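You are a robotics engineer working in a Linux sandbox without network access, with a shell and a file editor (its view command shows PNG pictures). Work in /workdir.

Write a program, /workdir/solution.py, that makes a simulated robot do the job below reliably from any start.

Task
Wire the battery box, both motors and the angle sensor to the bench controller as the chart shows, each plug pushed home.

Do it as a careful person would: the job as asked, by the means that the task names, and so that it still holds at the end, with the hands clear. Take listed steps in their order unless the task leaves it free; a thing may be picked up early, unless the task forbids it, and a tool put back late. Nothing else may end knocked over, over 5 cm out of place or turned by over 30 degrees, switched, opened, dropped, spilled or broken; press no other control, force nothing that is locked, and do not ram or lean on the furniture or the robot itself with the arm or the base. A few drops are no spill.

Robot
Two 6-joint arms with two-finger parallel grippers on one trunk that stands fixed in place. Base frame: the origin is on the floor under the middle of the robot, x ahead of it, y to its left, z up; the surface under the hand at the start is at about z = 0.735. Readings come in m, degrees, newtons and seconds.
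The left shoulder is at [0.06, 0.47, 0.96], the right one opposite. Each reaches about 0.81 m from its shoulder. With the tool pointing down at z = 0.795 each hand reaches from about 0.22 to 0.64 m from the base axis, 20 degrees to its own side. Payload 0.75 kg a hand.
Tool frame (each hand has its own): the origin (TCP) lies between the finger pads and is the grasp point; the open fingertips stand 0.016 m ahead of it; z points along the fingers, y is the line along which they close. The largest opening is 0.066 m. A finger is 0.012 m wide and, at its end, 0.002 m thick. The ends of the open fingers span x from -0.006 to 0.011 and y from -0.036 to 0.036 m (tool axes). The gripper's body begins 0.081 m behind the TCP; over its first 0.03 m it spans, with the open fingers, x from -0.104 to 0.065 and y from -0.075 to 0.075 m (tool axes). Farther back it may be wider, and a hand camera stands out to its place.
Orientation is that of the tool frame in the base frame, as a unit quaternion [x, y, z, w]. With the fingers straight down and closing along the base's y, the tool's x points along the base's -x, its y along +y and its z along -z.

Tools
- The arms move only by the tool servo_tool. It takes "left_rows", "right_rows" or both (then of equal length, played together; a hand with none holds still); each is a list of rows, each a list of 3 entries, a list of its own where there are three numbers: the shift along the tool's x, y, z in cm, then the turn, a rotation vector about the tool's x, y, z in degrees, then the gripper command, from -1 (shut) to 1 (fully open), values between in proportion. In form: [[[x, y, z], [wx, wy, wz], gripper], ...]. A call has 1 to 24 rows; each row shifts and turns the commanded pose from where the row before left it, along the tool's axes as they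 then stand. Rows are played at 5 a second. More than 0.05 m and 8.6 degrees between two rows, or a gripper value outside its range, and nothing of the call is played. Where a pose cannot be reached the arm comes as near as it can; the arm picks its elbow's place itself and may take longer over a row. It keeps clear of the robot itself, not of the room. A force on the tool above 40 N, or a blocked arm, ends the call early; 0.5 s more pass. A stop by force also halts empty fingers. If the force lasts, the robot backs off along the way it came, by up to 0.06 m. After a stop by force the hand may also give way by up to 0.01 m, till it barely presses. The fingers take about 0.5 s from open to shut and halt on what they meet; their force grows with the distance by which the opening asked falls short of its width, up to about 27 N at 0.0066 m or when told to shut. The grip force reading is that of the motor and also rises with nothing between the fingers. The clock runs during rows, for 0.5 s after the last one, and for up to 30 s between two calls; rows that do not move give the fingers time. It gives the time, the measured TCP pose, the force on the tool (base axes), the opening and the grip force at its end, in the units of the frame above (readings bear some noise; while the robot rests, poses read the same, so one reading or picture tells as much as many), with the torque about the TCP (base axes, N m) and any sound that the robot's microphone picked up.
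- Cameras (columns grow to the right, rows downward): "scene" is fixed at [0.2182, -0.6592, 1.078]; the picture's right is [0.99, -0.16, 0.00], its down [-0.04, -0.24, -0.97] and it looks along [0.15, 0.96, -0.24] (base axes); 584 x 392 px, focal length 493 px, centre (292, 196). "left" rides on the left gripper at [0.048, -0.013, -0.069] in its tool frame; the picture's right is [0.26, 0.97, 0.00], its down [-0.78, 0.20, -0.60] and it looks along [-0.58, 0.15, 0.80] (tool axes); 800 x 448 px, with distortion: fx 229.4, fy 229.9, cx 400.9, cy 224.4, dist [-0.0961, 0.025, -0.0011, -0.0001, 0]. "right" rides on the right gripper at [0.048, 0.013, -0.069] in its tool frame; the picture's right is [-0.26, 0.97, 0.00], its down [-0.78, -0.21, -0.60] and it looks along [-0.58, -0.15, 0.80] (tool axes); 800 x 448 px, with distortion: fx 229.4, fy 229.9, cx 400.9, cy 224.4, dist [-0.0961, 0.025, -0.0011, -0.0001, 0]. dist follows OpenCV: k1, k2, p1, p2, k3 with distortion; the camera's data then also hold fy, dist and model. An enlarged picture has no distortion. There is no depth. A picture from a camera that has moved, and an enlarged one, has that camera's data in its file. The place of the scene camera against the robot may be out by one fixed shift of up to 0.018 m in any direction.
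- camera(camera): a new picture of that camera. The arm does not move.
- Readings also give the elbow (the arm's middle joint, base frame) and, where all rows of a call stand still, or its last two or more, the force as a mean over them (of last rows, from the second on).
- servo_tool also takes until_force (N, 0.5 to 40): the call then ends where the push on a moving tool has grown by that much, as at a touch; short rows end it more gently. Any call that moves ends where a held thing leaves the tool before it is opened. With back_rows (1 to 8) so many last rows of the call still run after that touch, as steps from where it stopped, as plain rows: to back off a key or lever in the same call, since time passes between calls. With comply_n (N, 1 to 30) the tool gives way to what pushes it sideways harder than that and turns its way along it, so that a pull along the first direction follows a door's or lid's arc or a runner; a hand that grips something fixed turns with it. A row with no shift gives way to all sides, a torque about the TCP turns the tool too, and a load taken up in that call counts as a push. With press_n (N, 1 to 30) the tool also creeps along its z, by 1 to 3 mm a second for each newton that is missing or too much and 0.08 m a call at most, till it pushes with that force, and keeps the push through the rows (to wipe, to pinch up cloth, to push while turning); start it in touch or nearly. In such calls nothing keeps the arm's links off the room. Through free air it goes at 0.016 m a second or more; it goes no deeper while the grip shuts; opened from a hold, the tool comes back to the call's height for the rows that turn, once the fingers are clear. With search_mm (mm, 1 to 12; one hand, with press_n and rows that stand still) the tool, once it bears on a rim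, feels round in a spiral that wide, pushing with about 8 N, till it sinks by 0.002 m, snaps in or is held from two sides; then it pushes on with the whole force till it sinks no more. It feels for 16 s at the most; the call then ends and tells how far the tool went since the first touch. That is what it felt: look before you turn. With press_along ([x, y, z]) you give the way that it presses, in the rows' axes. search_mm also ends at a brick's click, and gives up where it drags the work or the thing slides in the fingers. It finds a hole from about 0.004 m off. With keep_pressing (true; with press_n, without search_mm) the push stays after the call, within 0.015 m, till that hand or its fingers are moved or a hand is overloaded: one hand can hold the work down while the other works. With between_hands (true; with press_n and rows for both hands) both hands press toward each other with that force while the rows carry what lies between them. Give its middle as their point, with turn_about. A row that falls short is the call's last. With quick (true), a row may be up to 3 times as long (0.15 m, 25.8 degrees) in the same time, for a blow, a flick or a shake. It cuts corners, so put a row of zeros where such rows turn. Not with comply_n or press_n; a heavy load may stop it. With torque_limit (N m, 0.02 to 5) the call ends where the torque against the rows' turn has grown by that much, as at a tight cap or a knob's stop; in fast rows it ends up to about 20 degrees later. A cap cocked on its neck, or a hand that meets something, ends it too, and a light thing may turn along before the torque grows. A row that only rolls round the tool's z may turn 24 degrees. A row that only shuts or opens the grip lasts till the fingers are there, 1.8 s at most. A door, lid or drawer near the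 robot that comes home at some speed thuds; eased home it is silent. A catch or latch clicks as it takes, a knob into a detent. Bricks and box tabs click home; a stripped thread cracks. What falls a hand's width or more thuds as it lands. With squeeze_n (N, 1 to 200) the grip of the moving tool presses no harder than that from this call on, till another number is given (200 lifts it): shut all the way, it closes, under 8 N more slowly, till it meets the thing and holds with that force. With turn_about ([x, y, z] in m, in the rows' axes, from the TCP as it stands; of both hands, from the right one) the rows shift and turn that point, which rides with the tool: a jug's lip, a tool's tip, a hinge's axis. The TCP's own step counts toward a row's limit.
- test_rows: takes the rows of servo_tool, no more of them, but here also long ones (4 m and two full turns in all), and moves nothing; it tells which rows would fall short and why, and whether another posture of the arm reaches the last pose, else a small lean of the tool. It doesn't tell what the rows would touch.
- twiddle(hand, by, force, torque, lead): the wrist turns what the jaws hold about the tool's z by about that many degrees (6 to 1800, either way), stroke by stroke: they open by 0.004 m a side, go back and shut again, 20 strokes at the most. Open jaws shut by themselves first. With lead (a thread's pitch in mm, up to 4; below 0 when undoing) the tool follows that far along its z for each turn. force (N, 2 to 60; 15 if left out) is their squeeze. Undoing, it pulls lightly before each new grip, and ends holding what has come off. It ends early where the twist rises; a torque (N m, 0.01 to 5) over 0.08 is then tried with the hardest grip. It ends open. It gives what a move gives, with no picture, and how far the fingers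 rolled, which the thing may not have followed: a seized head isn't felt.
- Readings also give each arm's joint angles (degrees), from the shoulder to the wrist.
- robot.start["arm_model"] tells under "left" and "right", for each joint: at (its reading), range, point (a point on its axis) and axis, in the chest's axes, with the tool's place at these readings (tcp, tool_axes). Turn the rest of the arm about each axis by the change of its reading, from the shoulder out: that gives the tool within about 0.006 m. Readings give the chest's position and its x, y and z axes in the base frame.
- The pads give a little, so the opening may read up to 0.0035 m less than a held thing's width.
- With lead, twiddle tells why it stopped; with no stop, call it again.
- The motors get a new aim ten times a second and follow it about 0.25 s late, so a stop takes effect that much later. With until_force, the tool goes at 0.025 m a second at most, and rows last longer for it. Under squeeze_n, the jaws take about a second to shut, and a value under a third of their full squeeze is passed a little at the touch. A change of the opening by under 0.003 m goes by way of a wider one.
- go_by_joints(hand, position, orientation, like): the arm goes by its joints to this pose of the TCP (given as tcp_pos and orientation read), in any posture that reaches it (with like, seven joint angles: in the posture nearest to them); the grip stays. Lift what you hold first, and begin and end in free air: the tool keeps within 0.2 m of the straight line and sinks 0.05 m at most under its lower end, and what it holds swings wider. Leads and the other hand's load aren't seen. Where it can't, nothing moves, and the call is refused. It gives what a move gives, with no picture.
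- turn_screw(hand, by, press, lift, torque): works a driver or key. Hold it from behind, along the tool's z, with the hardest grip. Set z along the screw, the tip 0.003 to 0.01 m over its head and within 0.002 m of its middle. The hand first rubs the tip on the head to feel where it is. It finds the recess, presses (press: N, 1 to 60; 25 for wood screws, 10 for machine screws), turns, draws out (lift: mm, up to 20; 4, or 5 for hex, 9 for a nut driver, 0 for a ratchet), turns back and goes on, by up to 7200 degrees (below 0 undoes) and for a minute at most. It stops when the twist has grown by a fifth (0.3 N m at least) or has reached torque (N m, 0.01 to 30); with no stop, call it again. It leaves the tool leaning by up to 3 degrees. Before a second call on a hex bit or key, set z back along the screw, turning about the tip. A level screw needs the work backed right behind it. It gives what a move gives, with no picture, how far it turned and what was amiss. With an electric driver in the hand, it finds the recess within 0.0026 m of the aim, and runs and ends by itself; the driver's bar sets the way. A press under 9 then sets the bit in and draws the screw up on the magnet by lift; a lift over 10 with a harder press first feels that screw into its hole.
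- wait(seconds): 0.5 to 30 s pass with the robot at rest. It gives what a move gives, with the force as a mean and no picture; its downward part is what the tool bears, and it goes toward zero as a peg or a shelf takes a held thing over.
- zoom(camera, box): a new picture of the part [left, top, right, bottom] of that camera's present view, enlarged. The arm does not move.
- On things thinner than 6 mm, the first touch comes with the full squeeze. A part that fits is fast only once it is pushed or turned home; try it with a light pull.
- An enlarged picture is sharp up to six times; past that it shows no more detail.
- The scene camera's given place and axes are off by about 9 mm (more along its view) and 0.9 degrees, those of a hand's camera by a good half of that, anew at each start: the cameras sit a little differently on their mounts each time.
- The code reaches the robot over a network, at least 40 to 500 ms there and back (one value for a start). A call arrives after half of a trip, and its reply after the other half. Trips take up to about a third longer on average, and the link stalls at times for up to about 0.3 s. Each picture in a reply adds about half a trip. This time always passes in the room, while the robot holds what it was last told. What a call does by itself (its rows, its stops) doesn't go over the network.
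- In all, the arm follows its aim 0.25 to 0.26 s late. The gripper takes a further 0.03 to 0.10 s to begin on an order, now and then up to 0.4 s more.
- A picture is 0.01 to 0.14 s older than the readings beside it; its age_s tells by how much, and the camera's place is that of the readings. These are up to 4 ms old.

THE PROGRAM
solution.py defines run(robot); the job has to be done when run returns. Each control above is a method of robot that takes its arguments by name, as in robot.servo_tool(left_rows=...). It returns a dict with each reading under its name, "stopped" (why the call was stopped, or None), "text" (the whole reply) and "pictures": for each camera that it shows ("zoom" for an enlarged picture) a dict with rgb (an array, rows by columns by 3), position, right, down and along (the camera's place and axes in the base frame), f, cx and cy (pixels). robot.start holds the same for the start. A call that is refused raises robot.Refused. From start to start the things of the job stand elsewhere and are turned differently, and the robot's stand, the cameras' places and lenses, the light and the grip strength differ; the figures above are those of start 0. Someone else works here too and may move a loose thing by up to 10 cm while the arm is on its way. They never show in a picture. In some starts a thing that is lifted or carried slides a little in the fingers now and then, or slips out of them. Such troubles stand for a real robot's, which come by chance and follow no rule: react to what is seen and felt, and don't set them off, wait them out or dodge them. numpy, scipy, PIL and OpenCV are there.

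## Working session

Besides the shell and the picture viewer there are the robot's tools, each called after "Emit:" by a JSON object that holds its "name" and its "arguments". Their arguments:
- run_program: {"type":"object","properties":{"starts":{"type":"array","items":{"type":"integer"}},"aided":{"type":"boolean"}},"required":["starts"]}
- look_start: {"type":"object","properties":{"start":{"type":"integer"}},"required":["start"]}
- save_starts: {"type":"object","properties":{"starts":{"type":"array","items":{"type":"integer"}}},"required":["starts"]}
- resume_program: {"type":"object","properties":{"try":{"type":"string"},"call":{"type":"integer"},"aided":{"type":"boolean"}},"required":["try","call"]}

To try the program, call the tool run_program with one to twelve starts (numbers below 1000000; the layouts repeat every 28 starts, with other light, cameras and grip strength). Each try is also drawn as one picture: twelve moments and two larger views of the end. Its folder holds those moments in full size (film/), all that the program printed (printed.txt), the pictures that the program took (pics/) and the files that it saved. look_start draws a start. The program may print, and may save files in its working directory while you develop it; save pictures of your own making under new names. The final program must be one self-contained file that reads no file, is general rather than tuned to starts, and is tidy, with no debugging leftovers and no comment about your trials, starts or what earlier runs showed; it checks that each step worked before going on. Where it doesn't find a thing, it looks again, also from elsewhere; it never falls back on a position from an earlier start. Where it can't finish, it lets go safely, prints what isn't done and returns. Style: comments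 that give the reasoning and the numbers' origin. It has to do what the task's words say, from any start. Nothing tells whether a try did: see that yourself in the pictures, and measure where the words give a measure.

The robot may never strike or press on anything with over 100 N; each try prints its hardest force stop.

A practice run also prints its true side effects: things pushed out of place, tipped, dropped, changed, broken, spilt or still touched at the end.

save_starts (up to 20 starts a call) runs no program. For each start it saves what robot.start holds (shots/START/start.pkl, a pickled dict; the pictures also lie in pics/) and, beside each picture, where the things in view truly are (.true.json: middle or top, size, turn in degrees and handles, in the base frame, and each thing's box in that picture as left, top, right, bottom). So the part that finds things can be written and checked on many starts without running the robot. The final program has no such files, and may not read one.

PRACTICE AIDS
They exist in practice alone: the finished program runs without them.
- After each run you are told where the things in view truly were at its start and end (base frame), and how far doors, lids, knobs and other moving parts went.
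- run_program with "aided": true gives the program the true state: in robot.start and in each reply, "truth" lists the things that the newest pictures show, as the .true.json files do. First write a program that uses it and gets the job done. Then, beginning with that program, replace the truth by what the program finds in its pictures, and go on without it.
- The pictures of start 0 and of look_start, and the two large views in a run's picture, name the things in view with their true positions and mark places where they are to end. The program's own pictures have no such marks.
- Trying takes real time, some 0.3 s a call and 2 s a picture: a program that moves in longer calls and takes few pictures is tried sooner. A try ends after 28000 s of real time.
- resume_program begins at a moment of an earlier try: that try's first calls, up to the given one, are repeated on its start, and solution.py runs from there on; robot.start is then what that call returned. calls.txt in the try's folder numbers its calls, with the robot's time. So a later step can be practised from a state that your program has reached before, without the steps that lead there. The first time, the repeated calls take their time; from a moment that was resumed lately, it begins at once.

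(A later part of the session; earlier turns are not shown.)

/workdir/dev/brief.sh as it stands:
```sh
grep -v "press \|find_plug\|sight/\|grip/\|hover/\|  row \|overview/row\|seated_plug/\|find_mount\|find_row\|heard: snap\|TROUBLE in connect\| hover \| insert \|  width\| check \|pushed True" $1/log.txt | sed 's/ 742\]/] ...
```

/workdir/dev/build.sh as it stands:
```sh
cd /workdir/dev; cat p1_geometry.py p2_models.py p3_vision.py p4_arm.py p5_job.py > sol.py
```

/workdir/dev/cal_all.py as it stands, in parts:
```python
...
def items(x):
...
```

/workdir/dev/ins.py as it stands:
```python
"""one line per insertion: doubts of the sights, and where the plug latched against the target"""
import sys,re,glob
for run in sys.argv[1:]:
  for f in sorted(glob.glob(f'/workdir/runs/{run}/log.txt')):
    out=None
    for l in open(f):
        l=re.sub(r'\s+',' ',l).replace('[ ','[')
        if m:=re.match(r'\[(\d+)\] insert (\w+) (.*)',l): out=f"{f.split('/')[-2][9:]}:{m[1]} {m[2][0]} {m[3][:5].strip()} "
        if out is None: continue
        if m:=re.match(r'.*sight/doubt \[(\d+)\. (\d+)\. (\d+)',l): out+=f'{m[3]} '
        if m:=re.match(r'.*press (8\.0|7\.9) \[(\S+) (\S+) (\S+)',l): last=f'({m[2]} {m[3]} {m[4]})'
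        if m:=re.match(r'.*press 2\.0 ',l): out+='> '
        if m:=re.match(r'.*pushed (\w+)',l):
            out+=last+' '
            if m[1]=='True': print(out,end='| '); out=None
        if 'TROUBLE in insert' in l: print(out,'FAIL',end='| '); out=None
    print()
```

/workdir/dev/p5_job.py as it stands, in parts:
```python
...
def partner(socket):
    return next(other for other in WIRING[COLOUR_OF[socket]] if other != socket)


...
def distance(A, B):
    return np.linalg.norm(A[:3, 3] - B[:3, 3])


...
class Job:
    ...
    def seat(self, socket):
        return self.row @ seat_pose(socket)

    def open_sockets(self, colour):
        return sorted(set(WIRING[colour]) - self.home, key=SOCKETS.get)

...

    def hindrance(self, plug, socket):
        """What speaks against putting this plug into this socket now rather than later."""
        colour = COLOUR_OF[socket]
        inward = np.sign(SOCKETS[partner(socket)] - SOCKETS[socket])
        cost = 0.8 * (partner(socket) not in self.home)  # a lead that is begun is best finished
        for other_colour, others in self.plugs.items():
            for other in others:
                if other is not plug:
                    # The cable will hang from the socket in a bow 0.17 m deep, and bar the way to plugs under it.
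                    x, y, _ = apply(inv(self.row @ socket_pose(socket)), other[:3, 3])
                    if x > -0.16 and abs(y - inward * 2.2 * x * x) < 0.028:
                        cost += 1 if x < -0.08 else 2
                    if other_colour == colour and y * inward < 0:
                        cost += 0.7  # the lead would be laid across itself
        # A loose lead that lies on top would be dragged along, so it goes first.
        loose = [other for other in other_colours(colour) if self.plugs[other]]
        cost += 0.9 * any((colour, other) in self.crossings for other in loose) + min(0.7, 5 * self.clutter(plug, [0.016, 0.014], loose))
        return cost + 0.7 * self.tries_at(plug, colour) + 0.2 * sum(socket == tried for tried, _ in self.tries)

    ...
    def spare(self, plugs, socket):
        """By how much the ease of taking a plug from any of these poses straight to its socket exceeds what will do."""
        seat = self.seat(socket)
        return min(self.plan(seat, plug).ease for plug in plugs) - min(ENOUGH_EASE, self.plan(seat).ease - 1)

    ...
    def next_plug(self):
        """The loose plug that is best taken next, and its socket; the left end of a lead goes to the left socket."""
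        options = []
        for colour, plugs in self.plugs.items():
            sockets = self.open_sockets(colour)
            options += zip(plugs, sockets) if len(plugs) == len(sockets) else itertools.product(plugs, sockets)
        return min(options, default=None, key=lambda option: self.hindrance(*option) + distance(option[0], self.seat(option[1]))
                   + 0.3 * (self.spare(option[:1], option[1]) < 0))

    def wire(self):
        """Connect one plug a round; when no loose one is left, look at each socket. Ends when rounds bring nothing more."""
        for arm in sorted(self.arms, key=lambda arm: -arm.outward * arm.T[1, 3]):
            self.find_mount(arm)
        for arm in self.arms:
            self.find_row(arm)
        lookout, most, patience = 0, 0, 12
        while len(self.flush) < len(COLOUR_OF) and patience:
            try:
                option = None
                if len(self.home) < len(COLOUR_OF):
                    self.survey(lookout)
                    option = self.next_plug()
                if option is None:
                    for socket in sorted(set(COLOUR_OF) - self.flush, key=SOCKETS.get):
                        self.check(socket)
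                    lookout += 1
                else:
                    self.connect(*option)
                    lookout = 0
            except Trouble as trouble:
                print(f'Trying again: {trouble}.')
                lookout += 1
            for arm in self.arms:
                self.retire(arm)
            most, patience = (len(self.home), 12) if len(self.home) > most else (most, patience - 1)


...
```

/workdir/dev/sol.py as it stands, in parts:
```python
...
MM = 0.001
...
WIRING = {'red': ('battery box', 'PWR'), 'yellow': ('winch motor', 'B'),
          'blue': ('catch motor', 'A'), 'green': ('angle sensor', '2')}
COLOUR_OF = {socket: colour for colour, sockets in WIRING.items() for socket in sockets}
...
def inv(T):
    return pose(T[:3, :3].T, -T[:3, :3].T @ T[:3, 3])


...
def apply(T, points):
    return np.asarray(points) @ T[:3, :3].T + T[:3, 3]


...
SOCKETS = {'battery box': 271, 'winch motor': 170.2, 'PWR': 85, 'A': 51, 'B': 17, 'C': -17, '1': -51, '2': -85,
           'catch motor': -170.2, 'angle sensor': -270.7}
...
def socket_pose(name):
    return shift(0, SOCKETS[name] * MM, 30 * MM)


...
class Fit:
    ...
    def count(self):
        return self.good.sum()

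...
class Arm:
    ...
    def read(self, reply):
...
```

```bash
cd /workdir/dev; python dist.py '020_*'; python ins.py '020_*' | tail -15; cd ..; for r in runs/020_*; do echo "$r: $(grep -c ' connect ' $r/log.txt) rounds, tugs $(grep -c '\] tug ' $r/log.txt), relays $(grep -c '\] lay_down ' $r/log.txt), caged $(grep -c CAGED $r/log.txt), pops $(grep -c pop $r/log.txt), seated looks $(grep -c '  seated ' $r/log.txt), none $(grep -c '  seated .* None' $r/log.txt)"; done; grep -h '   !' runs/020_*/log.txt | sed 's/^\[[0-9]*\]//' | cut -c1-110 | sort | uniq -c | sort -rn | head
```

```text
start22 11 
start24 13 
start25 8 
start26 13 275 [ 462 -209]@34 B -> POP
start27 9 
start28 8 
start33 9 
start34 10 251 [439 -28]@-2 winch motor -> A:-1/-6 POP
start35 10 298 [402 4]@-14 catch motor -> B:-1/5 POP
start36 9 
start37 9 270 [396 -32]@-27 winch motor -> POP | 310 [ 349 -120]@-87 B -> angle:0/-5
start39 8 
5 of 117
22:28 l PWR 1 1 > (2.3 1.2 -2.6) | 22:66 l batte 8 5 > (1.9 0.6 -1.3) | 22:105 r catch 1 1 > (0.6 0.4 -0.8) | 22:148 l A 1 5 > (2. 0.9 -1.7) | 22:183 r angle 4 3 > (0.5 0.1 -0.8) | 22:220 r 2 4 4 > (1.2 -0.2 -1.4) | 22:276 l winch 4 2 > (0. 0.4 -1.) | 22:350 r B 2 4 > (-0.3 0.2 -0.6) | 
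24:30 r angle 5 3 > (0.5 -0.5 -0.5) | 24:71 r 2 2 5 > (1.6 -1.7 -1.3) | 24:110 l batte 5 11 7 11 7 > (-0.3 -0.2 0.2) | 24:151 r catch 4 2 > (-0. -0.7 -0.9) | 24:232 l PWR 2 1 > (3.2 0.6 -2.4) | 24:268 r B 4 4 > (-0.2 -0.9 -0.4) | 24:306 l winch 2 1 1 > (-0.8 -0.1 0.1) | 24:410 r A 1 0 > (2.2 -1. -0.6) | 
25:28 l batte 2 28 1 > (0. 0.2 0.2) | 25:68 l PWR 1 23 1 28 1 > (1.4 0.5 -1.8) | 25:118 l winch 2 4 > (-0.4 0. -0.1) | 25:153 r 2 2 15 1 22 1 > (1. 0.6 -1.1) | 25:199 r angle 4 5 > (1.2 0.5 -1.1) | 25:236 l B 2 14 1 > (1.5 -0.6 -0.5) | 25:273 r catch 1 2 > (-0.1 0.1 -0.) | 25:310 l A 2 14 1 18 1 19 2 > (-0.1 0.5 -0.4) | 
26:27 r angle 2 5 > (0.3 -0.1 -0.3) | 26:66 l PWR 0 1 3 > (3.2 0. -1.3) | 26:112 l batte 1 4 > (1.4 0.1 -0.9) | 26:151 r catch 3 3 > (0.7 0.1 -0.2) | 26:191 r A 2 2 > (1.5 0.1 -1.2) | 26:249 r 2 3 14 1 > (0.7 -0.2 -0.9) | 26:287 r B 4 15 1 > (-1.4 0.9 0.) | 26:345 l winch 1 3 > (-0.7 -0.6 -0.5) | 26:501 r angle 4 6 > (0.7 -0.3 -0.5) | 
27:27 r 2 2 2 > (1.6 -0.9 -0.7) | 27:66 r angle 3 19 6 > (-1.4 -0.6 -0.1) | 27:105 l batte 4 25 1 > (-0.8 -0.2 0.1) | 27:144 l PWR 5 24 1 > (1.5 0.2 -1.2) | 27:183 l winch 3 4 > (-0.1 -0. 0.4) | 27:221 l B 3 3 > (-2.8 -1.4 1.) | 27:282 l A 4 18 1 29 1 > (1.4 -0.2 -1.) | 27:326 r catch 3 4 > (-0.2 -0.8 -1.1) | 
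28:30 r catch 1 1 > (1.8 0.1 -0.6) | 28:69 l A 2 1 > (1.1 2. -1.1) | 28:108 l B 2 5 > (0.3 1.6 -0.5) | 28:147 l winch 4 1 > (0.2 0.9 0.1) | 28:184 r angle 4 3 > (-0.2 -0.2 -0.3) | 28:220 l 2 3 4 5 > (2.2 1.6 -1.5) | 28:262 l PWR 2 3 > (1.9 1.1 -2.4) | 28:296 l batte 3 9 6 > (-0.8 0.1 0.1) | 
33:29 l PWR 2 5 5 > (2.6 0.9 -1.4) | 33:77 l batte 3 10 6 > (0.2 0.3 -0.2) | 33:118 r 2 1 3 3 > (1.5 -2.1 -1.5) | 33:163 r angle 4 3 > (1.4 -1.6 -1.6) | 33:201 l A 3 5 > (0.7 0.2 -0.6) | 33:256 l winch 5 2 > (0.2 0.4 -0.4) | 33:294 r catch 2 2 > (1.1 -1.4 -0.7) | 33:329 l B 2 4 > (-1. -0.2 -0.1) | 
34:30 l A 2 4 > (0.3 0.7 -0.7) | 34:72 l batte 6 11 7 11 7 > (-1.6 1. 1.) | 34:116 l PWR 4 9 1 > (1.6 0.7 -2.) | 34:155 r angle 2 3 > (0.8 -0.4 -1.2) | 34:192 r catch 2 2 > (1.8 -0.9 -1.4) | 34:227 r 2 2 2 > (1.3 -0.1 -0.9) | 34:265 l winch 2 1 > (-3.3 -0. 0.7) | 34:301 l B 2 1 > (-2.5 -0.1 0.9) | 34:421 r catch 5 2 > (-0. -0.3 -1.1) | 
35:27 l A 1 3 > (0.9 0.5 -0.9) | 35:69 l PWR 2 4 > (1. 0.3 -1.2) | 35:110 l batte 3 10 2 > (0.1 0.1 -0.7) | 35:147 r 2 3 4 > (0.5 -0.4 -1.2) | 35:185 r angle 5 3 > (0.3 -0.1 -0.3) | 35:221 r B 1 1 > (-0.3 0.9 0.1) | 35:274 l winch 2 1 > (-0.7 -1.2 -0.2) | 35:308 r catch 2 1 > (0.6 -0.2 0.3) | 35:428 l winch 2 1 > (-1.1 -0.7 0.3) | 
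36:29 l batte 1 23 1 > (-0.1 -0.8 0.6) | 36:68 r angle 4 3 > (1. -1.1 -1.) | 36:108 r 2 1 3 > (0.8 -0.8 -1.1) | 36:147 l A 1 3 5 > (1.3 -0.2 -1.) | 36:193 l PWR 1 10 1 > (0.7 -0.6 -1.6) | 36:254 l winch 1 4 > (-0.6 -1.9 0.2) | 36:292 l B 1 1 > (1.3 -0.9 -0.9) | 36:326 r catch 1 2 > (-1.9 -1.1 -0.3) | 
37:29 r angle 4 5 > (-0.8 -0.2 0.1) | 37:71 r 2 2 2 4 > (0.6 -1.3 -0.7) | 37:117 l A 4 10 1 22 2 > (1.5 2. -0.8) | 37:165 l PWR 3 21 3 > (0.7 0.9 -1.6) | 37:202 l batte 5 21 2 > (-0.7 -0.1 0.2) | 37:239 r catch 3 4 6 > (0.6 -1.6 -0.8) | 37:280 l winch 6 6 23 10 23 11 > (0.4 1.3 0.1) | 37:322 l B 2 2 > (-0.4 -0. 0.9) | 37:404 r catch 4 3 6 > (0.4 -1.6 -0.7) | 
39:27 l A 1 2 > (1.1 1.1 -1.4) | 39:68 r catch 2 2 2 3 3 3 > (0.7 0.3 -0.9) | 39:138 l B 1 1 > (-0.1 1.3 -0.7) | 39:178 l winch 1 1 > (0.2 0.7 -0.2) | 39:214 r 2 2 3 3 4 > (0.3 0.2 -0.8) | 39:266 r angle 3 3 > (1.3 -0.2 -1.1) | 39:302 l PWR 1 29 1 > (0.4 0.4 -1.3) | 39:336 l batte 3 21 1 > (-0.7 0.3 0.7) | 
runs/020_start22: 11 rounds, tugs 1, relays 2, caged 1, pops 0, seated looks 9, none 0
runs/020_start24: 17 rounds, tugs 1, relays 0, caged 0, pops 0, seated looks 8, none 0
runs/020_start25: 8 rounds, tugs 0, relays 0, caged 0, pops 0, seated looks 9, none 0
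runs/020_start26: 13 rounds, tugs 2, relays 2, caged 0, pops 1, seated looks 20, none 1
runs/020_start27: 9 rounds, tugs 0, relays 1, caged 1, pops 0, seated looks 8, none 0
runs/020_start28: 8 rounds, tugs 0, relays 0, caged 0, pops 0, seated looks 10, none 0
runs/020_start33: 9 rounds, tugs 0, relays 1, caged 0, pops 0, seated looks 9, none 0
runs/020_start34: 10 rounds, tugs 0, relays 1, caged 0, pops 1, seated looks 18, none 1
runs/020_start35: 11 rounds, tugs 0, relays 0, caged 0, pops 1, seated looks 22, none 1
runs/020_start36: 9 rounds, tugs 0, relays 1, caged 0, pops 0, seated looks 8, none 0
runs/020_start37: 9 rounds, tugs 0, relays 0, caged 0, pops 1, seated looks 17, none 1
runs/020_start39: 8 rounds, tugs 0, relays 0, caged 0, pops 0, seated looks 9, none 0
    100     ! None ['heard: snap']
      4     ! None ['heard: pop']
```

```bash
cd /workdir && sh dev/brief.sh runs/020_start24 150 | grep -v "  seated"
```

```text
[18] survey -> red[[294  86 739]@-38, [359 169 738]@-37] yellow[[ 446 -102  741]@30, [394 -11 740]@28] blue[[409 -55 738]@-0, [407  49 738]@0] green[[
[18] connect [ 413 -406  737]@2 angle sensor
[61] survey -> red[[294  82 739]@-38, [359 164 739]@-37] yellow[[ 443 -108  741]@30, [391 -16 740]@28] blue[[406 -61 738]@-1, [407  42 739]@-0] green[
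[61] connect [ 401 -302  740]@-13 2
[100] survey -> red[[294  84 740]@-38, [360 166 738]@-38] yellow[[ 444 -105  740]@29, [393 -13 740]@27] blue[[407 -58 738]@-1, [407  44 738]@-0] cpu 3
[100] connect [360 166 738]@-38 battery box
[141] survey -> red[[297  73 741]@-62] yellow[[ 445 -104  741]@29, [393 -12 741]@27] blue[[408 -56 739]@-1, [406  46 738]@-0] y<b cpu 45
[141] connect [408 -56 739]@-1 catch motor
[178] survey -> red[[298  72 740]@-62] yellow[[ 444 -105  740]@29, [392 -15 741]@32] blue[[387   5 740]@61] y<b g<b cpu 54
[178] connect [387   5 740]@61 A
[187] TROUBLE in grip the right hand has come down on something
[201] survey -> red[[296  73 740]@-61] yellow[[ 443 -106  740]@29, [394 -17 741]@32] blue[[381   5 744]@64] y<b g<b cpu 61
[201] connect [381   5 744]@64 A
[208] TROUBLE in grip the right hand has come down on something
[222] survey -> red[[298  71 740]@-62] yellow[[ 444 -103  744]@29, [395 -22 741]@25] blue[[380   1 741]@68] y<b b<y cpu 69
[222] connect [298  71 740]@-62 PWR
[257] survey -> yellow[[ 445 -102  741]@29, [395 -23 741]@26] blue[[379  -1 743]@70] y<b g<b cpu 77
[257] connect [ 445 -102  741]@29 B
[292] survey -> yellow[[398 -23 741]@16] blue[[380   1 741]@70] y<b g<b cpu 86
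[292] connect [398 -23 741]@16 winch motor
[336] survey -> blue[[419  87 748]@84] g<b r<b y<b cpu 97
[336] connect [419  87 748]@84 A
[348] TROUBLE in grip the fingers shut to 19.7 mm, which is not the width of the blue plug
[359] survey -> blue[[413  87 748]@87] y<b r<b cpu 102
[359] connect [413  87 748]@87 A
[359]   place [286 -53]@30
[371] TROUBLE in grip the fingers shut to 19.7 mm, which is not the width of the blue plug
[382] survey -> blue[[415 103 748]@104] g<b r<b y<b cpu 115
[382] connect [415 103 748]@104 A
[382] tug [415 103 748]@104 A
[382]   path [[420  83]@104, [414  64]@75, [409  45]@75, [410  26]@112, [414   7]@90, [415 -13]@86]
[382]   place [386 -17]@30
[389]   cable held 0.0001
[398] survey -> blue[[393  82 744]@94] g<b r<b y<b cpu 119
[398] connect [393  82 744]@94 A
[453] end 133.396427562
```

```bash
cd /workdir/dev && mkdir -p old20 && cp p?_*.py sol.py old20/ && python - <<'E'
p=open('p5_job.py').read()
old=p[p.index("    def hindrance(self, plug, socket):"):p.index("        # A loose lead that lies on top would be dragged along")]
new='''    def hindrance(self, plug, socket, pairs):
        """What speaks against putting this plug into this socket before the other pairs of plug and socket."""
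        colour = COLOUR_OF[socket]
        inward = np.sign(SOCKETS[partner(socket)] - SOCKETS[socket])
        right, left = sorted(SOCKETS[end] for end in WIRING[colour])
        cost = 0.8 * (partner(socket) not in self.home)  # a lead that is begun is best finished
        for other, goal in pairs:
            if other is not plug:
                # The cable will hang from the socket in a bow 0.17 m deep, and bar the way to plugs under it.
                x, y, _ = apply(inv(self.row @ socket_pose(socket)), other[:3, 3])
                if x > -0.16 and abs(y - inward * 2.2 * x * x) < 0.028:
                    cost += 1 if x < -0.08 else 2
                if COLOUR_OF[goal] == colour:
                    cost += 0.7 * (y * inward < 0)  # the lead would be laid across itself
                elif right - 20 < SOCKETS[socket] + y / MM < left + 20 and not right < SOCKETS[goal] < left:
                    cost += 2.5  # carried out of the bow later, that plug would wind its cable round it and lever its plugs out
'''
p=p.replace(old,new)
old=p[p.index("        options = []\n        for colour, plugs in self.plugs.items():"):p.index("    def wire(self):")]
new='''        pairs = []
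        for colour, plugs in self.plugs.items():
            sockets = self.open_sockets(colour)
            pairs += zip(plugs, sockets) if len(plugs) == len(sockets) else itertools.product(plugs, sockets)

        def cost(plug, socket):
            return self.hindrance(plug, socket, pairs) + distance(plug, self.seat(socket)) + 0.3 * (self.spare([plug], socket) < 0)

        return min(pairs, default=None, key=lambda pair: cost(*pair))

'''
p=p.replace(old,new)
open('p5_job.py','w').write(p)
E
sh build.sh; python -c "import sol"
cat > summ.py <<'E'
import sys,glob,re
tot=[0]*7
for pat in sys.argv[1:]:
  for f in sorted(glob.glob(f'/workdir/runs/{pat}/log.txt'),key=lambda f:int(f.split('start')[-1].split('/')[0])):
    L=open(f).read(); ev=[]
    for l in L.split('\n'):
        m=re.match(r'\[(\d+)\] (.*)',l)
        if not m: continue
        t=m[2]
        if t.startswith('connect'): ev.append(' '+t.split('@')[1].split(' ',1)[1][:3])
        elif t.startswith('tug'): ev.append('~')
        elif t.startswith('lay_down'): ev.append('_')
        elif 'CAGED' in t: ev.append('c')
        elif 'heard' in t and 'pop' in t: ev.append('!POP')
        elif t.startswith('TROUBLE in connect') or t.startswith('TROUBLE in check'): ev.append('?')
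        elif t.startswith('check angle'): ev.append(' |')
        elif t.startswith('  pushed') and ev[-1] in(' |','+'): ev.append('+')
    s=''.join(ev); n=[L.count('] connect'),s.count('~'),s.count('_'),s.count('POP'),s.count('?'),s.count('+'),int(re.findall(r'\[(\d+)\]',L)[-1])]
    tot=[a+b for a,b in zip(tot,n)]
    print(f.split('/')[-2].replace('start',''),s,n[-1])
print('rounds,tugs,relays,pops,troubles,repush,calls',tot)
E
python summ.py '016_*' '018_*' '020_*'
```

```text
016_1  PWR bat ang win_ win B 2? 2? 2~? cat? cat~? A 2? 2? cat~ cat 2~? 2~!POP 2 | cat |++ 618
016_2  ang PWR bat 2 cat_ A win B~ cat B_ B!POP!POP?_ B? B~? B | 555
016_3  ang bat PWR 2 cat_ A cat win~? win B~? B | 425
016_4  2 ang win B~? Bc_ cat_ B A cat PWR bat | 459
016_10  bat PWR ang 2_ 2 A win cat_ B cat | 396
018_13  PWR bat 2 ang A win cat!POP_ B cat |++ A~? |++ A |+ 629
018_14  ang 2 PWR bat cat_ A cat win!POP B |++ cat | 487
018_15  2 ang bat_ win B cat_? A cat PWR bat |+ 434
018_16  2 ang bat PWR A win_ win cat B | 393
018_17  ang 2 bat PWR A win_ B win cat |+++ 439
018_18  2 ang cat A B win PWR bat | 350
018_19  ang PWR bat cat_ A cat win 2 B~ B | 387
018_20  bat 2 ang cat A PWR B win |+ 392
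020_22  PWR bat cat A ang 2 win_ win Bc_ B~ B |+ 412
020_24  ang 2 bat cat A? A? PWR B win A? A? A~ A | 453
020_25  bat PWR win 2 ang B cat A |+ 391
020_26  ang PWR bat cat A win_ 2 B!POP win_ win |+++ ang~ ang~ ang |+ 562
020_27  2 ang bat PWR win B catc_ A cat | 369
020_28  cat A B win ang 2 PWR bat |++ 381
020_33  PWR bat 2 ang A win_ win cat B |+ 394
020_34  A bat PWR ang cat 2 win!POP B |++ cat_ cat | 463
020_35  A PWR bat 2 ang B cat? win cat!POP |+++ win |+++ 529
020_36  bat ang 2 A PWR win_ win B cat | 367
020_37  ang 2 A PWR bat cat win!POP B |+ cat | 453
020_39  A cat B win 2 ang PWR bat |+ 399
rounds,tugs,relays,pops,troubles,repush,calls [258, 16, 24, 9, 21, 33, 11137]
```

Emit:
{"name": "run_program", "arguments": {"starts": [1,2,13,14,15,17,23,24,26,34,35,37], "aided": true}}

```text
start 1: the program ran to its end; ended at 748 s after 403 calls; force stops 0; side effects: none; picture: runs/021_start1/film.png
truly, at the start (base frame, m): red lead middle [0.351, 0.349, 0.738]; red plug middle [0.466, 0.35, 0.742], turned -116.0 degrees; red plug middle [0.42, 0.257, 0.742], turned -116.0 degrees; yellow lead middle [0.347, -0.068, 0.74]; yellow plug middle [0.417, -0.01, 0.742], turned -65.0 degrees; yellow plug middle [0.461, -0.104, 0.742], turned -65.0 degrees; blue lead middle [0.347, 0.139, 0.738]; blue plug middle [0.416, 0.046, 0.742], turned -117.0 degrees; blue plug middle [0.464, 0.138, 0.742], turned -117.0 degrees; green lead middle [0.268, -0.093, 0.738]; green plug middle [0.357, -0.167, 0.742], turned -103.0 degrees; green plug middle [0.381, -0.065, 0.742], turned -103.0 degrees; fork post middle [0.404, 0.505, 0.8], turned -90.0 degrees; throwing ball middle [0.404, 0.577, 0.769], turned 90.0 degrees; wiring chart middle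 [0.748, 0.049, 0.868], turned -84.0 degrees; boom extension middle [0.316, 0.587, 0.744], turned -92.0 degrees
truly, at the end (base frame, m): red lead middle [0.439, 0.159, 0.754]; red plug middle [0.519, 0.284, 0.765], turned -88.0 degrees; red plug middle [0.519, 0.1, 0.765], turned -89.0 degrees; yellow lead middle [0.429, 0.128, 0.751]; yellow plug middle [0.521, 0.185, 0.765], turned -89.0 degrees; yellow plug middle [0.521, 0.032, 0.766], turned -90.0 degrees; blue lead middle [0.436, -0.028, 0.751]; blue plug middle [0.521, -0.155, 0.765], turned -90.0 degrees; blue plug middle [0.521, 0.066, 0.765], turned -90.0 degrees; green lead middle [0.424, -0.162, 0.749]; green plug middle [0.521, -0.255, 0.765], turned -90.0 degrees; green plug middle [0.521, -0.07, 0.766], turned -90.0 degrees; fork post middle [0.404, 0.505, 0.8], turned -90.0 degrees
All eight plugs are home.

start 2: the program ran to its end; ended at 990 s after 570 calls; force stops 0; side effects: none; picture: runs/021_start2/film.png
truly, at the start (base frame, m): red lead middle [0.246, 0.214, 0.738]; red plug middle [0.317, 0.298, 0.742], turned -66.0 degrees; red plug middle [0.363, 0.207, 0.742], turned -70.0 degrees; yellow lead middle [0.28, -0.038, 0.738]; yellow plug middle [0.392, -0.005, 0.742], turned -100.0 degrees; yellow plug middle [0.373, -0.108, 0.742], turned -100.0 degrees; blue lead middle [0.314, 0.113, 0.738]; blue plug middle [0.411, 0.048, 0.742], turned -96.0 degrees; blue plug middle [0.424, 0.152, 0.742], turned -98.0 degrees; green lead middle [0.301, -0.175, 0.738]; green plug middle [0.36, -0.275, 0.742], turned -123.0 degrees; green plug middle [0.417, -0.188, 0.742], turned -123.0 degrees; fork post middle [0.354, 0.505, 0.8], turned -90.0 degrees
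truly, at the end (base frame, m): red lead middle [0.408, 0.15, 0.758]; red plug middle [0.469, 0.284, 0.765], turned -88.0 degrees; red plug middle [0.47, 0.1, 0.765], turned -90.0 degrees; yellow lead middle [0.392, 0.1, 0.764]; yellow plug middle [0.471, 0.184, 0.765], turned -87.0 degrees; yellow plug middle [0.459, 0.042, 0.758], turned 42.0 degrees; blue lead middle [0.381, -0.032, 0.762]; blue plug middle [0.471, -0.154, 0.765], turned -91.0 degrees; blue plug middle [0.471, 0.066, 0.765], turned -91.0 degrees; green lead middle [0.406, 0.04, 0.757]; green plug middle [0.271, 0.125, 0.742], turned 88.0 degrees; green plug middle [0.47, -0.069, 0.765], turned -93.0 degrees; fork post middle [0.354, 0.505, 0.8], turned -90.0 degrees
Trying again: the green cable cannot be got at.
Trying again: the green cable cannot be got at.
Trying again: the green cable cannot be got at.
Trying again: the yellow plug does not lie where it was seen.
Trying again: the green cable cannot be got at.
Trying again: the left arm was stopped: out of reach.
While drawing back, the left arm was stopped: out of reach.
While drawing back, the left arm was stopped: out of reach.
While drawing back, the left arm was stopped: out of reach.
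Trying again: the green cable cannot be got at.
Trying again: the yellow plug does not lie where it was seen.
Trying again: the green cable cannot be got at.
Trying again: the green cable cannot be got at.
Not done: the red plug for socket battery box is in, but was not seen to be home.
Not done: the red plug for socket PWR is in, but was not seen to be home.
Not done: the yellow plug for socket winch motor is in, but was not seen to be home.
Not done: the yellow plug for socket B is not in.
Not done: the blue plug for socket catch motor is in, but was not seen to be home.
Not done: the blue plug for socket A is in, but was not seen to be home.
Not done: the green plug for socket angle sensor is not in.
Not done: the green plug for socket 2 is in, but was not seen to be home.

start 13: the program ran to its end; ended at 977 s after 668 calls; force stops 0; side effects: none; picture: runs/021_start13/film.png
truly, at the start (base frame, m): red lead middle [0.306, 0.373, 0.738]; red plug middle [0.409, 0.423, 0.742], turned -91.0 degrees; red plug middle [0.407, 0.319, 0.742], turned -91.0 degrees; yellow lead middle [0.295, -0.064, 0.739]; yellow plug middle [0.367, 0.028, 0.742], turned -65.0 degrees; yellow plug middle [0.41, -0.067, 0.742], turned -65.0 degrees; blue lead middle [0.315, 0.143, 0.738]; blue plug middle [0.426, 0.109, 0.742], turned -81.0 degrees; blue plug middle [0.409, 0.211, 0.742], turned -81.0 degrees; green lead middle [0.257, -0.122, 0.738]; green plug middle [0.322, -0.216, 0.742], turned -119.0 degrees; green plug middle [0.375, -0.127, 0.742], turned -116.0 degrees; wiring chart middle [0.732, 0.148, 0.868], turned -97.0 degrees; fork post middle [0.354, 0.555, 0.8], turned -90.0 degrees
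truly, at the end (base frame, m): red lead middle [0.407, 0.197, 0.747]; red plug middle [0.469, 0.334, 0.765], turned -87.0 degrees; red plug middle [0.469, 0.15, 0.765], turned -91.0 degrees; yellow lead middle [0.399, 0.153, 0.768]; yellow plug middle [0.471, 0.235, 0.765], turned -89.0 degrees; yellow plug middle [0.471, 0.082, 0.765], turned -90.0 degrees; blue lead middle [0.418, 0.041, 0.755]; blue plug middle [0.471, -0.104, 0.765], turned -92.0 degrees; blue plug middle [0.471, 0.116, 0.766], turned -89.0 degrees; green lead middle [0.374, -0.11, 0.747]; green plug middle [0.472, -0.205, 0.765], turned -90.0 degrees; green plug middle [0.471, -0.02, 0.765], turned -90.0 degrees
Trying again: the left arm was stopped: stopped in row 22 (left hand): the arm was blocked; the commanded pose is now the measured one.
Trying again: the fingers shut to 12.8 mm, which is not the width of the blue plug.
All eight plugs are home.

start 14: the program ran to its end; ended at 823 s after 535 calls; force stops 0; side effects: none; picture: runs/021_start14/film.png
truly, at the start (base frame, m): red lead middle [0.246, 0.19, 0.738]; red plug middle [0.336, 0.261, 0.742], turned -79.0 degrees; red plug middle [0.356, 0.159, 0.742], turned -79.0 degrees; yellow lead middle [0.304, 0.005, 0.738]; yellow plug middle [0.42, 0.015, 0.742], turned -111.0 degrees; yellow plug middle [0.382, -0.082, 0.742], turned -111.0 degrees; blue lead middle [0.319, 0.151, 0.739]; blue plug middle [0.428, 0.112, 0.742], turned -83.0 degrees; blue plug middle [0.415, 0.215, 0.742], turned -83.0 degrees; green lead middle [0.27, -0.173, 0.738]; green plug middle [0.362, -0.244, 0.742], turned -101.0 degrees; green plug middle [0.382, -0.142, 0.742], turned -101.0 degrees; fork post middle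 [0.354, 0.555, 0.8], turned -90.0 degrees; throwing ball middle [0.354, 0.627, 0.769], turned 90.0 degrees; wiring chart middle [0.71, 0.124, 0.868], turned -88.0 degrees
truly, at the end (base frame, m): red lead middle [0.374, 0.244, 0.748]; red plug middle [0.47, 0.335, 0.765], turned -90.0 degrees; red plug middle [0.47, 0.15, 0.765], turned -91.0 degrees; yellow lead middle [0.406, 0.187, 0.755]; yellow plug middle [0.471, 0.235, 0.765], turned -88.0 degrees; yellow plug middle [0.471, 0.082, 0.765], turned -91.0 degrees; blue lead middle [0.381, 0.175, 0.752]; blue plug middle [0.471, 0.116, 0.766], turned -89.0 degrees; blue plug middle [0.493, 0.187, 0.742], turned -106.0 degrees; green lead middle [0.379, -0.092, 0.75]; green plug middle [0.471, -0.205, 0.764], turned -90.0 degrees; green plug middle [0.47, -0.019, 0.765], turned -94.0 degrees
Not done: the blue plug for socket catch motor is not in.

start 15: the program ran to its end; ended at 659 s after 444 calls; force stops 0; side effects: none; picture: runs/021_start15/film.png
truly, at the start (base frame, m): red lead middle [0.244, 0.322, 0.738]; red plug middle [0.349, 0.367, 0.742], turned -94.0 degrees; red plug middle [0.342, 0.263, 0.742], turned -94.0 degrees; yellow lead middle [0.32, 0.006, 0.738]; yellow plug middle [0.434, 0.027, 0.742], turned -106.0 degrees; yellow plug middle [0.405, -0.073, 0.742], turned -106.0 degrees; blue lead middle [0.269, 0.132, 0.738]; blue plug middle [0.385, 0.125, 0.742], turned -67.0 degrees; blue plug middle [0.344, 0.22, 0.742], turned -67.0 degrees; green lead middle [0.323, -0.281, 0.738]; green plug middle [0.44, -0.282, 0.742], turned -64.0 degrees; green plug middle [0.394, -0.189, 0.742], turned -64.0 degrees; fork post middle [0.354, 0.555, 0.8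], turned -90.0 degrees; throwing ball middle [0.354, 0.627, 0.769], turned 90.0 degrees; boom extension middle [0.267, 0.637, 0.744], turned -92.0 degrees
truly, at the end (base frame, m): red lead middle [0.374, 0.242, 0.749]; red plug middle [0.47, 0.335, 0.765], turned -90.0 degrees; red plug middle [0.47, 0.15, 0.765], turned -90.0 degrees; yellow lead middle [0.371, 0.159, 0.749]; yellow plug middle [0.471, 0.235, 0.765], turned -89.0 degrees; yellow plug middle [0.471, 0.082, 0.765], turned -90.0 degrees; blue lead middle [0.378, 0.008, 0.753]; blue plug middle [0.471, -0.105, 0.765], turned -90.0 degrees; blue plug middle [0.471, 0.116, 0.765], turned -89.0 degrees; green lead middle [0.374, -0.112, 0.749]; green plug middle [0.471, -0.205, 0.765], turned -91.0 degrees; green plug middle [0.471, -0.02, 0.765], turned -90.0 degrees
Trying again: the green plug has slid too far in the fingers.
All eight plugs are home.

start 17: the program ran to its end; ended at 688 s after 442 calls; force stops 0; side effects: none; picture: runs/021_start17/film.png
truly, at the start (base frame, m): red lead middle [0.295, 0.23, 0.738]; red plug middle [0.379, 0.308, 0.742], turned -74.0 degrees; red plug middle [0.408, 0.208, 0.742], turned -74.0 degrees; yellow lead middle [0.306, -0.144, 0.738]; yellow plug middle [0.376, -0.052, 0.742], turned -64.0 degrees; yellow plug middle [0.422, -0.145, 0.742], turned -64.0 degrees; blue lead middle [0.258, 0.034, 0.738]; blue plug middle [0.373, 0.023, 0.742], turned -69.0 degrees; blue plug middle [0.336, 0.12, 0.742], turned -69.0 degrees; green lead middle [0.296, -0.271, 0.738]; green plug middle [0.407, -0.306, 0.742], turned -81.0 degrees; green plug middle [0.39, -0.203, 0.742], turned -81.0 degrees
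truly, at the end (base frame, m): red lead middle [0.374, 0.193, 0.749]; red plug middle [0.47, 0.285, 0.765], turned -90.0 degrees; red plug middle [0.469, 0.1, 0.766], turned -90.0 degrees; yellow lead middle [0.371, 0.107, 0.749]; yellow plug middle [0.471, 0.185, 0.765], turned -90.0 degrees; yellow plug middle [0.471, 0.032, 0.765], turned -90.0 degrees; blue lead middle [0.38, -0.044, 0.749]; blue plug middle [0.471, -0.155, 0.765], turned -91.0 degrees; blue plug middle [0.471, 0.066, 0.765], turned -89.0 degrees; green lead middle [0.374, -0.163, 0.749]; green plug middle [0.471, -0.255, 0.765], turned -90.0 degrees; green plug middle [0.471, -0.07, 0.765], turned -90.0 degrees; fork post middle [0.354, 0.505, 0.8], turned -90.0 degrees
All eight plugs are home.

start 23: the program ran to its end; ended at 1021 s after 629 calls; force stops 1, the hardest at 48 N; side effects: none; picture: runs/021_start23/film.png
truly, at the start (base frame, m): red lead middle [0.382, 0.174, 0.738]; red plug middle [0.483, 0.227, 0.742], turned -89.0 degrees; red plug middle [0.485, 0.123, 0.742], turned -89.0 degrees; yellow lead middle [0.305, -0.147, 0.738]; yellow plug middle [0.418, -0.12, 0.742], turned -103.0 degrees; yellow plug middle [0.394, -0.221, 0.742], turned -103.0 degrees; blue lead middle [0.332, 0.052, 0.738]; blue plug middle [0.426, -0.016, 0.742], turned -99.0 degrees; blue plug middle [0.443, 0.087, 0.742], turned -99.0 degrees; green lead middle [0.253, -0.297, 0.737]; green plug middle [0.339, -0.374, 0.742], turned -105.0 degrees; green plug middle [0.367, -0.274, 0.742], turned -105.0 degrees; fork post middle [0.404, 0.405, 0.8], turned -90.0 degrees; throwing ball middle [0.404, 0.477, 0.769], turned 90.0 degrees
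truly, at the end (base frame, m): red lead middle [0.424, 0.092, 0.749]; red plug middle [0.519, 0.185, 0.765], turned -89.0 degrees; red plug middle [0.519, 0.0, 0.765], turned -91.0 degrees; yellow lead middle [0.441, -0.031, 0.75]; yellow plug middle [0.521, 0.085, 0.765], turned -90.0 degrees; yellow plug middle [0.521, -0.069, 0.765], turned -86.0 degrees; blue lead middle [0.23, -0.117, 0.637]; blue plug middle [0.329, -0.15, 0.743], turned -25.0 degrees; blue plug middle [0.227, -0.121, 0.487], turned -30.0 degrees; green lead middle [0.447, -0.217, 0.755]; green plug middle [0.519, -0.353, 0.765], turned -97.0 degrees; green plug middle [0.521, -0.17, 0.765], turned -90.0 degrees; fork post middle [0.404, 0.405, 0.8], turned -90.0 degrees
Trying again: the fingers shut to 13.2 mm, which is not the width of the blue plug.
Trying again: the fingers shut to 13.2 mm, which is not the width of the blue plug.
Trying again: the blue cable cannot be got at.
Trying again: the blue plug does not lie where it was seen.
Trying again: the right hand has come down on something.
Trying again: the right arm was stopped: stopped in row 1 (right hand): the force on the tool passed its limit at 48 N (the readings are from after the stop); the commanded pose is now the measured one.
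Trying again: the right hand has come down on something.
Not done: the red plug for socket battery box is in, but was not seen to be home.
Not done: the red plug for socket PWR is in, but was not seen to be home.
Not done: the yellow plug for socket winch motor is in, but was not seen to be home.
Not done: the yellow plug for socket B is in, but was not seen to be home.
Not done: the blue plug for socket catch motor is not in.
Not done: the blue plug for socket A is not in.
Not done: the green plug for socket angle sensor is in, but was not seen to be home.
Not done: the green plug for socket 2 is in, but was not seen to be home.

start 24: the program ran to its end; ended at 617 s after 421 calls; force stops 0; side effects: none; picture: runs/021_start24/film.png
truly, at the start (base frame, m): red lead middle [0.246, 0.197, 0.738]; red plug middle [0.359, 0.173, 0.742], turned -129.0 degrees; red plug middle [0.293, 0.093, 0.742], turned -129.0 degrees; yellow lead middle [0.328, -0.101, 0.738]; yellow plug middle [0.393, -0.006, 0.742], turned -63.0 degrees; yellow plug middle [0.444, -0.097, 0.742], turned -61.0 degrees; blue lead middle [0.302, 0.002, 0.739]; blue plug middle [0.406, -0.052, 0.742], turned -92.0 degrees; blue plug middle [0.406, 0.052, 0.742], turned -90.0 degrees; green lead middle [0.297, -0.349, 0.738]; green plug middle [0.403, -0.399, 0.742], turned -88.0 degrees; green plug middle [0.4, -0.295, 0.742], turned -88.0 degrees; fork post middle [0.354, 0.405, 0.8], turned -90.0 degrees; throwing ball middle [0.354, 0.477, 0.769], turned 90.0 degrees; wiring chart middle [0.75, -0.152, 0.868], turned -89.0 degrees
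truly, at the end (base frame, m): red lead middle [0.374, 0.101, 0.751]; red plug middle [0.469, 0.185, 0.765], turned -91.0 degrees; red plug middle [0.469, 0.0, 0.765], turned -90.0 degrees; yellow lead middle [0.371, 0.006, 0.748]; yellow plug middle [0.471, 0.085, 0.765], turned -90.0 degrees; yellow plug middle [0.471, -0.068, 0.765], turned -90.0 degrees; blue lead middle [0.379, -0.146, 0.752]; blue plug middle [0.471, -0.255, 0.765], turned -91.0 degrees; blue plug middle [0.471, -0.034, 0.766], turned -90.0 degrees; green lead middle [0.374, -0.263, 0.748]; green plug middle [0.471, -0.355, 0.765], turned -90.0 degrees; green plug middle [0.471, -0.17, 0.765], turned -90.0 degrees; fork post middle [0.354, 0.405, 0.8], turned -90.0 degrees; throwing ball middle [0.354, 0.477, 0.769], turned 90.0 degrees; boom extension middle [0.267, 0.487, 0.744], turned -92.0 degrees
Trying again: the blue plug has slid too far in the fingers.
All eight plugs are home.

start 26: the program ran to its end; ended at 730 s after 470 calls; force stops 0; side effects: none; picture: runs/021_start26/film.png
truly, at the start (base frame, m): red lead middle [0.247, 0.129, 0.739]; red plug middle [0.312, 0.223, 0.742], turned -61.0 degrees; red plug middle [0.359, 0.133, 0.742], turned -60.0 degrees; yellow lead middle [0.323, -0.169, 0.738]; yellow plug middle [0.415, -0.097, 0.742], turned -79.0 degrees; yellow plug middle [0.435, -0.199, 0.742], turned -79.0 degrees; blue lead middle [0.296, 0.026, 0.738]; blue plug middle [0.399, -0.026, 0.742], turned -89.0 degrees; blue plug middle [0.401, 0.078, 0.742], turned -91.0 degrees; green lead middle [0.308, -0.307, 0.738]; green plug middle [0.399, -0.38, 0.742], turned -102.0 degrees; green plug middle [0.421, -0.278, 0.742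], turned -102.0 degrees; fork post middle [0.354, 0.405, 0.8], turned -90.0 degrees; wiring chart middle [0.711, -0.074, 0.868], turned -91.0 degrees
truly, at the end (base frame, m): red lead middle [0.374, 0.093, 0.75]; red plug middle [0.469, 0.185, 0.766], turned -90.0 degrees; red plug middle [0.469, 0.0, 0.766], turned -90.0 degrees; yellow lead middle [0.371, 0.0, 0.75]; yellow plug middle [0.471, 0.085, 0.765], turned -89.0 degrees; yellow plug middle [0.471, -0.068, 0.765], turned -90.0 degrees; blue lead middle [0.379, -0.145, 0.749]; blue plug middle [0.471, -0.254, 0.765], turned -92.0 degrees; blue plug middle [0.471, -0.034, 0.765], turned -89.0 degrees; green lead middle [0.374, -0.262, 0.749]; green plug middle [0.471, -0.355, 0.765], turned -90.0 degrees; green plug middle [0.471, -0.17, 0.765], turned -90.0 degrees; fork post middle [0.354, 0.405, 0.8], turned -90.0 degrees; throwing ball middle [0.354, 0.477, 0.769], turned 90.0 degrees; boom extension middle [0.266, 0.487, 0.744], turned -92.0 degrees
Trying again: the left hand has come down on something.
Trying again: the left hand has come down on something.
Trying again: the right hand has come down on something.
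All eight plugs are home.

start 34: the program ran to its end; ended at 637 s after 390 calls; force stops 0; side effects: none; picture: runs/021_start34/film.png
truly, at the start (base frame, m): red lead middle [0.313, 0.237, 0.738]; red plug middle [0.407, 0.304, 0.742], turned -82.0 degrees; red plug middle [0.422, 0.201, 0.742], turned -82.0 degrees; yellow lead middle [0.331, -0.077, 0.738]; yellow plug middle [0.44, -0.031, 0.742], turned -92.0 degrees; yellow plug middle [0.43, -0.134, 0.742], turned -94.0 degrees; blue lead middle [0.358, -0.021, 0.739]; blue plug middle [0.461, -0.076, 0.742], turned -93.0 degrees; blue plug middle [0.462, 0.027, 0.742], turned -91.0 degrees; green lead middle [0.253, -0.147, 0.738]; green plug middle [0.355, -0.199, 0.742], turned -90.0 degrees; green plug middle [0.36, -0.096, 0.742], turned -89.0 degrees; fork post middle [0.404, 0.505, 0.8], turned -90.0 degrees
truly, at the end (base frame, m): red lead middle [0.424, 0.193, 0.748]; red plug middle [0.52, 0.285, 0.765], turned -90.0 degrees; red plug middle [0.52, 0.1, 0.765], turned -91.0 degrees; yellow lead middle [0.439, 0.068, 0.753]; yellow plug middle [0.521, 0.185, 0.765], turned -89.0 degrees; yellow plug middle [0.521, 0.031, 0.765], turned -87.0 degrees; blue lead middle [0.438, -0.023, 0.749]; blue plug middle [0.521, -0.154, 0.765], turned -92.0 degrees; blue plug middle [0.521, 0.066, 0.765], turned -90.0 degrees; green lead middle [0.424, -0.163, 0.75]; green plug middle [0.521, -0.255, 0.766], turned -90.0 degrees; green plug middle [0.52, -0.07, 0.766], turned -90.0 degrees; fork post middle [0.404, 0.505, 0.8], turned -90.0 degrees
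All eight plugs are home.

start 35: the program ran to its end; ended at 848 s after 507 calls; force stops 0; side effects: none; picture: runs/021_start35/film.png
truly, at the start (base frame, m): red lead middle [0.265, 0.284, 0.738]; red plug middle [0.374, 0.317, 0.742], turned -95.0 degrees; red plug middle [0.36, 0.229, 0.742], turned -94.0 degrees; yellow lead middle [0.283, -0.111, 0.738]; yellow plug middle [0.357, -0.021, 0.742], turned -67.0 degrees; yellow plug middle [0.399, -0.117, 0.742], turned -67.0 degrees; blue lead middle [0.282, 0.15, 0.738]; blue plug middle [0.339, 0.051, 0.742], turned -122.0 degrees; blue plug middle [0.399, 0.136, 0.742], turned -125.0 degrees; green lead middle [0.287, -0.284, 0.738]; green plug middle [0.398, -0.319, 0.742], turned -81.0 degrees; green plug middle [0.381, -0.216, 0.742], turned -81.0 degrees; wiring chart middle [0.727, 0.022, 0.868], turned -101.0 degrees
truly, at the end (base frame, m): red lead middle [0.374, 0.193, 0.749]; red plug middle [0.47, 0.285, 0.765], turned -90.0 degrees; red plug middle [0.47, 0.1, 0.765], turned -91.0 degrees; yellow lead middle [0.375, 0.113, 0.753]; yellow plug middle [0.471, 0.185, 0.765], turned -89.0 degrees; yellow plug middle [0.471, 0.032, 0.765], turned -90.0 degrees; blue lead middle [0.38, -0.044, 0.752]; blue plug middle [0.471, -0.155, 0.765], turned -90.0 degrees; blue plug middle [0.471, 0.066, 0.765], turned -90.0 degrees; green lead middle [0.374, -0.164, 0.749]; green plug middle [0.471, -0.255, 0.765], turned -90.0 degrees; green plug middle [0.471, -0.07, 0.765], turned -89.0 degrees; fork post middle [0.354, 0.505, 0.8], turned -90.0 degrees
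Trying again: the left hand has come down on something.
Trying again: the left hand has come down on something.
Trying again: the left hand has come down on something.
Trying again: the fingers shut to 16.9 mm, which is not the width of the yellow plug.
Trying again: the yellow plug does not lie where it was seen.
All eight plugs are home.

start 37: the program ran to its end; ended at 654 s after 364 calls; force stops 0; side effects: none; picture: runs/021_start37/film.png
truly, at the start (base frame, m): red lead middle [0.33, 0.32, 0.738]; red plug middle [0.438, 0.359, 0.742], turned -97.0 degrees; red plug middle [0.425, 0.256, 0.742], turned -97.0 degrees; yellow lead middle [0.284, -0.036, 0.738]; yellow plug middle [0.4, -0.036, 0.742], turned -117.0 degrees; yellow plug middle [0.354, -0.129, 0.742], turned -117.0 degrees; blue lead middle [0.26, 0.049, 0.739]; blue plug middle [0.373, 0.022, 0.742], turned -76.0 degrees; blue plug middle [0.35, 0.124, 0.742], turned -77.0 degrees; green lead middle [0.314, -0.184, 0.738]; green plug middle [0.389, -0.272, 0.742], turned -114.0 degrees; green plug middle [0.432, -0.177, 0.742], turned -114.0 degrees; fork post middle [0.354, 0.505, 0.8], turned -90.0 degrees; wiring chart middle [0.707, 0.018, 0.868], turned -96.0 degrees; throwing ball middle [0.354, 0.577, 0.769], turned 90.0 degrees
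truly, at the end (base frame, m): red lead middle [0.374, 0.194, 0.75]; red plug middle [0.469, 0.286, 0.766], turned -91.0 degrees; red plug middle [0.469, 0.1, 0.765], turned -90.0 degrees; yellow lead middle [0.371, 0.107, 0.75]; yellow plug middle [0.471, 0.185, 0.765], turned -89.0 degrees; yellow plug middle [0.471, 0.032, 0.765], turned -90.0 degrees; blue lead middle [0.38, -0.044, 0.751]; blue plug middle [0.472, -0.155, 0.765], turned -90.0 degrees; blue plug middle [0.471, 0.066, 0.765], turned -90.0 degrees; green lead middle [0.376, -0.148, 0.75]; green plug middle [0.472, -0.255, 0.765], turned -90.0 degrees; green plug middle [0.471, -0.069, 0.765], turned -93.0 degrees; fork post middle [0.354, 0.505, 0.8], turned -90.0 degrees
All eight plugs are home.
```

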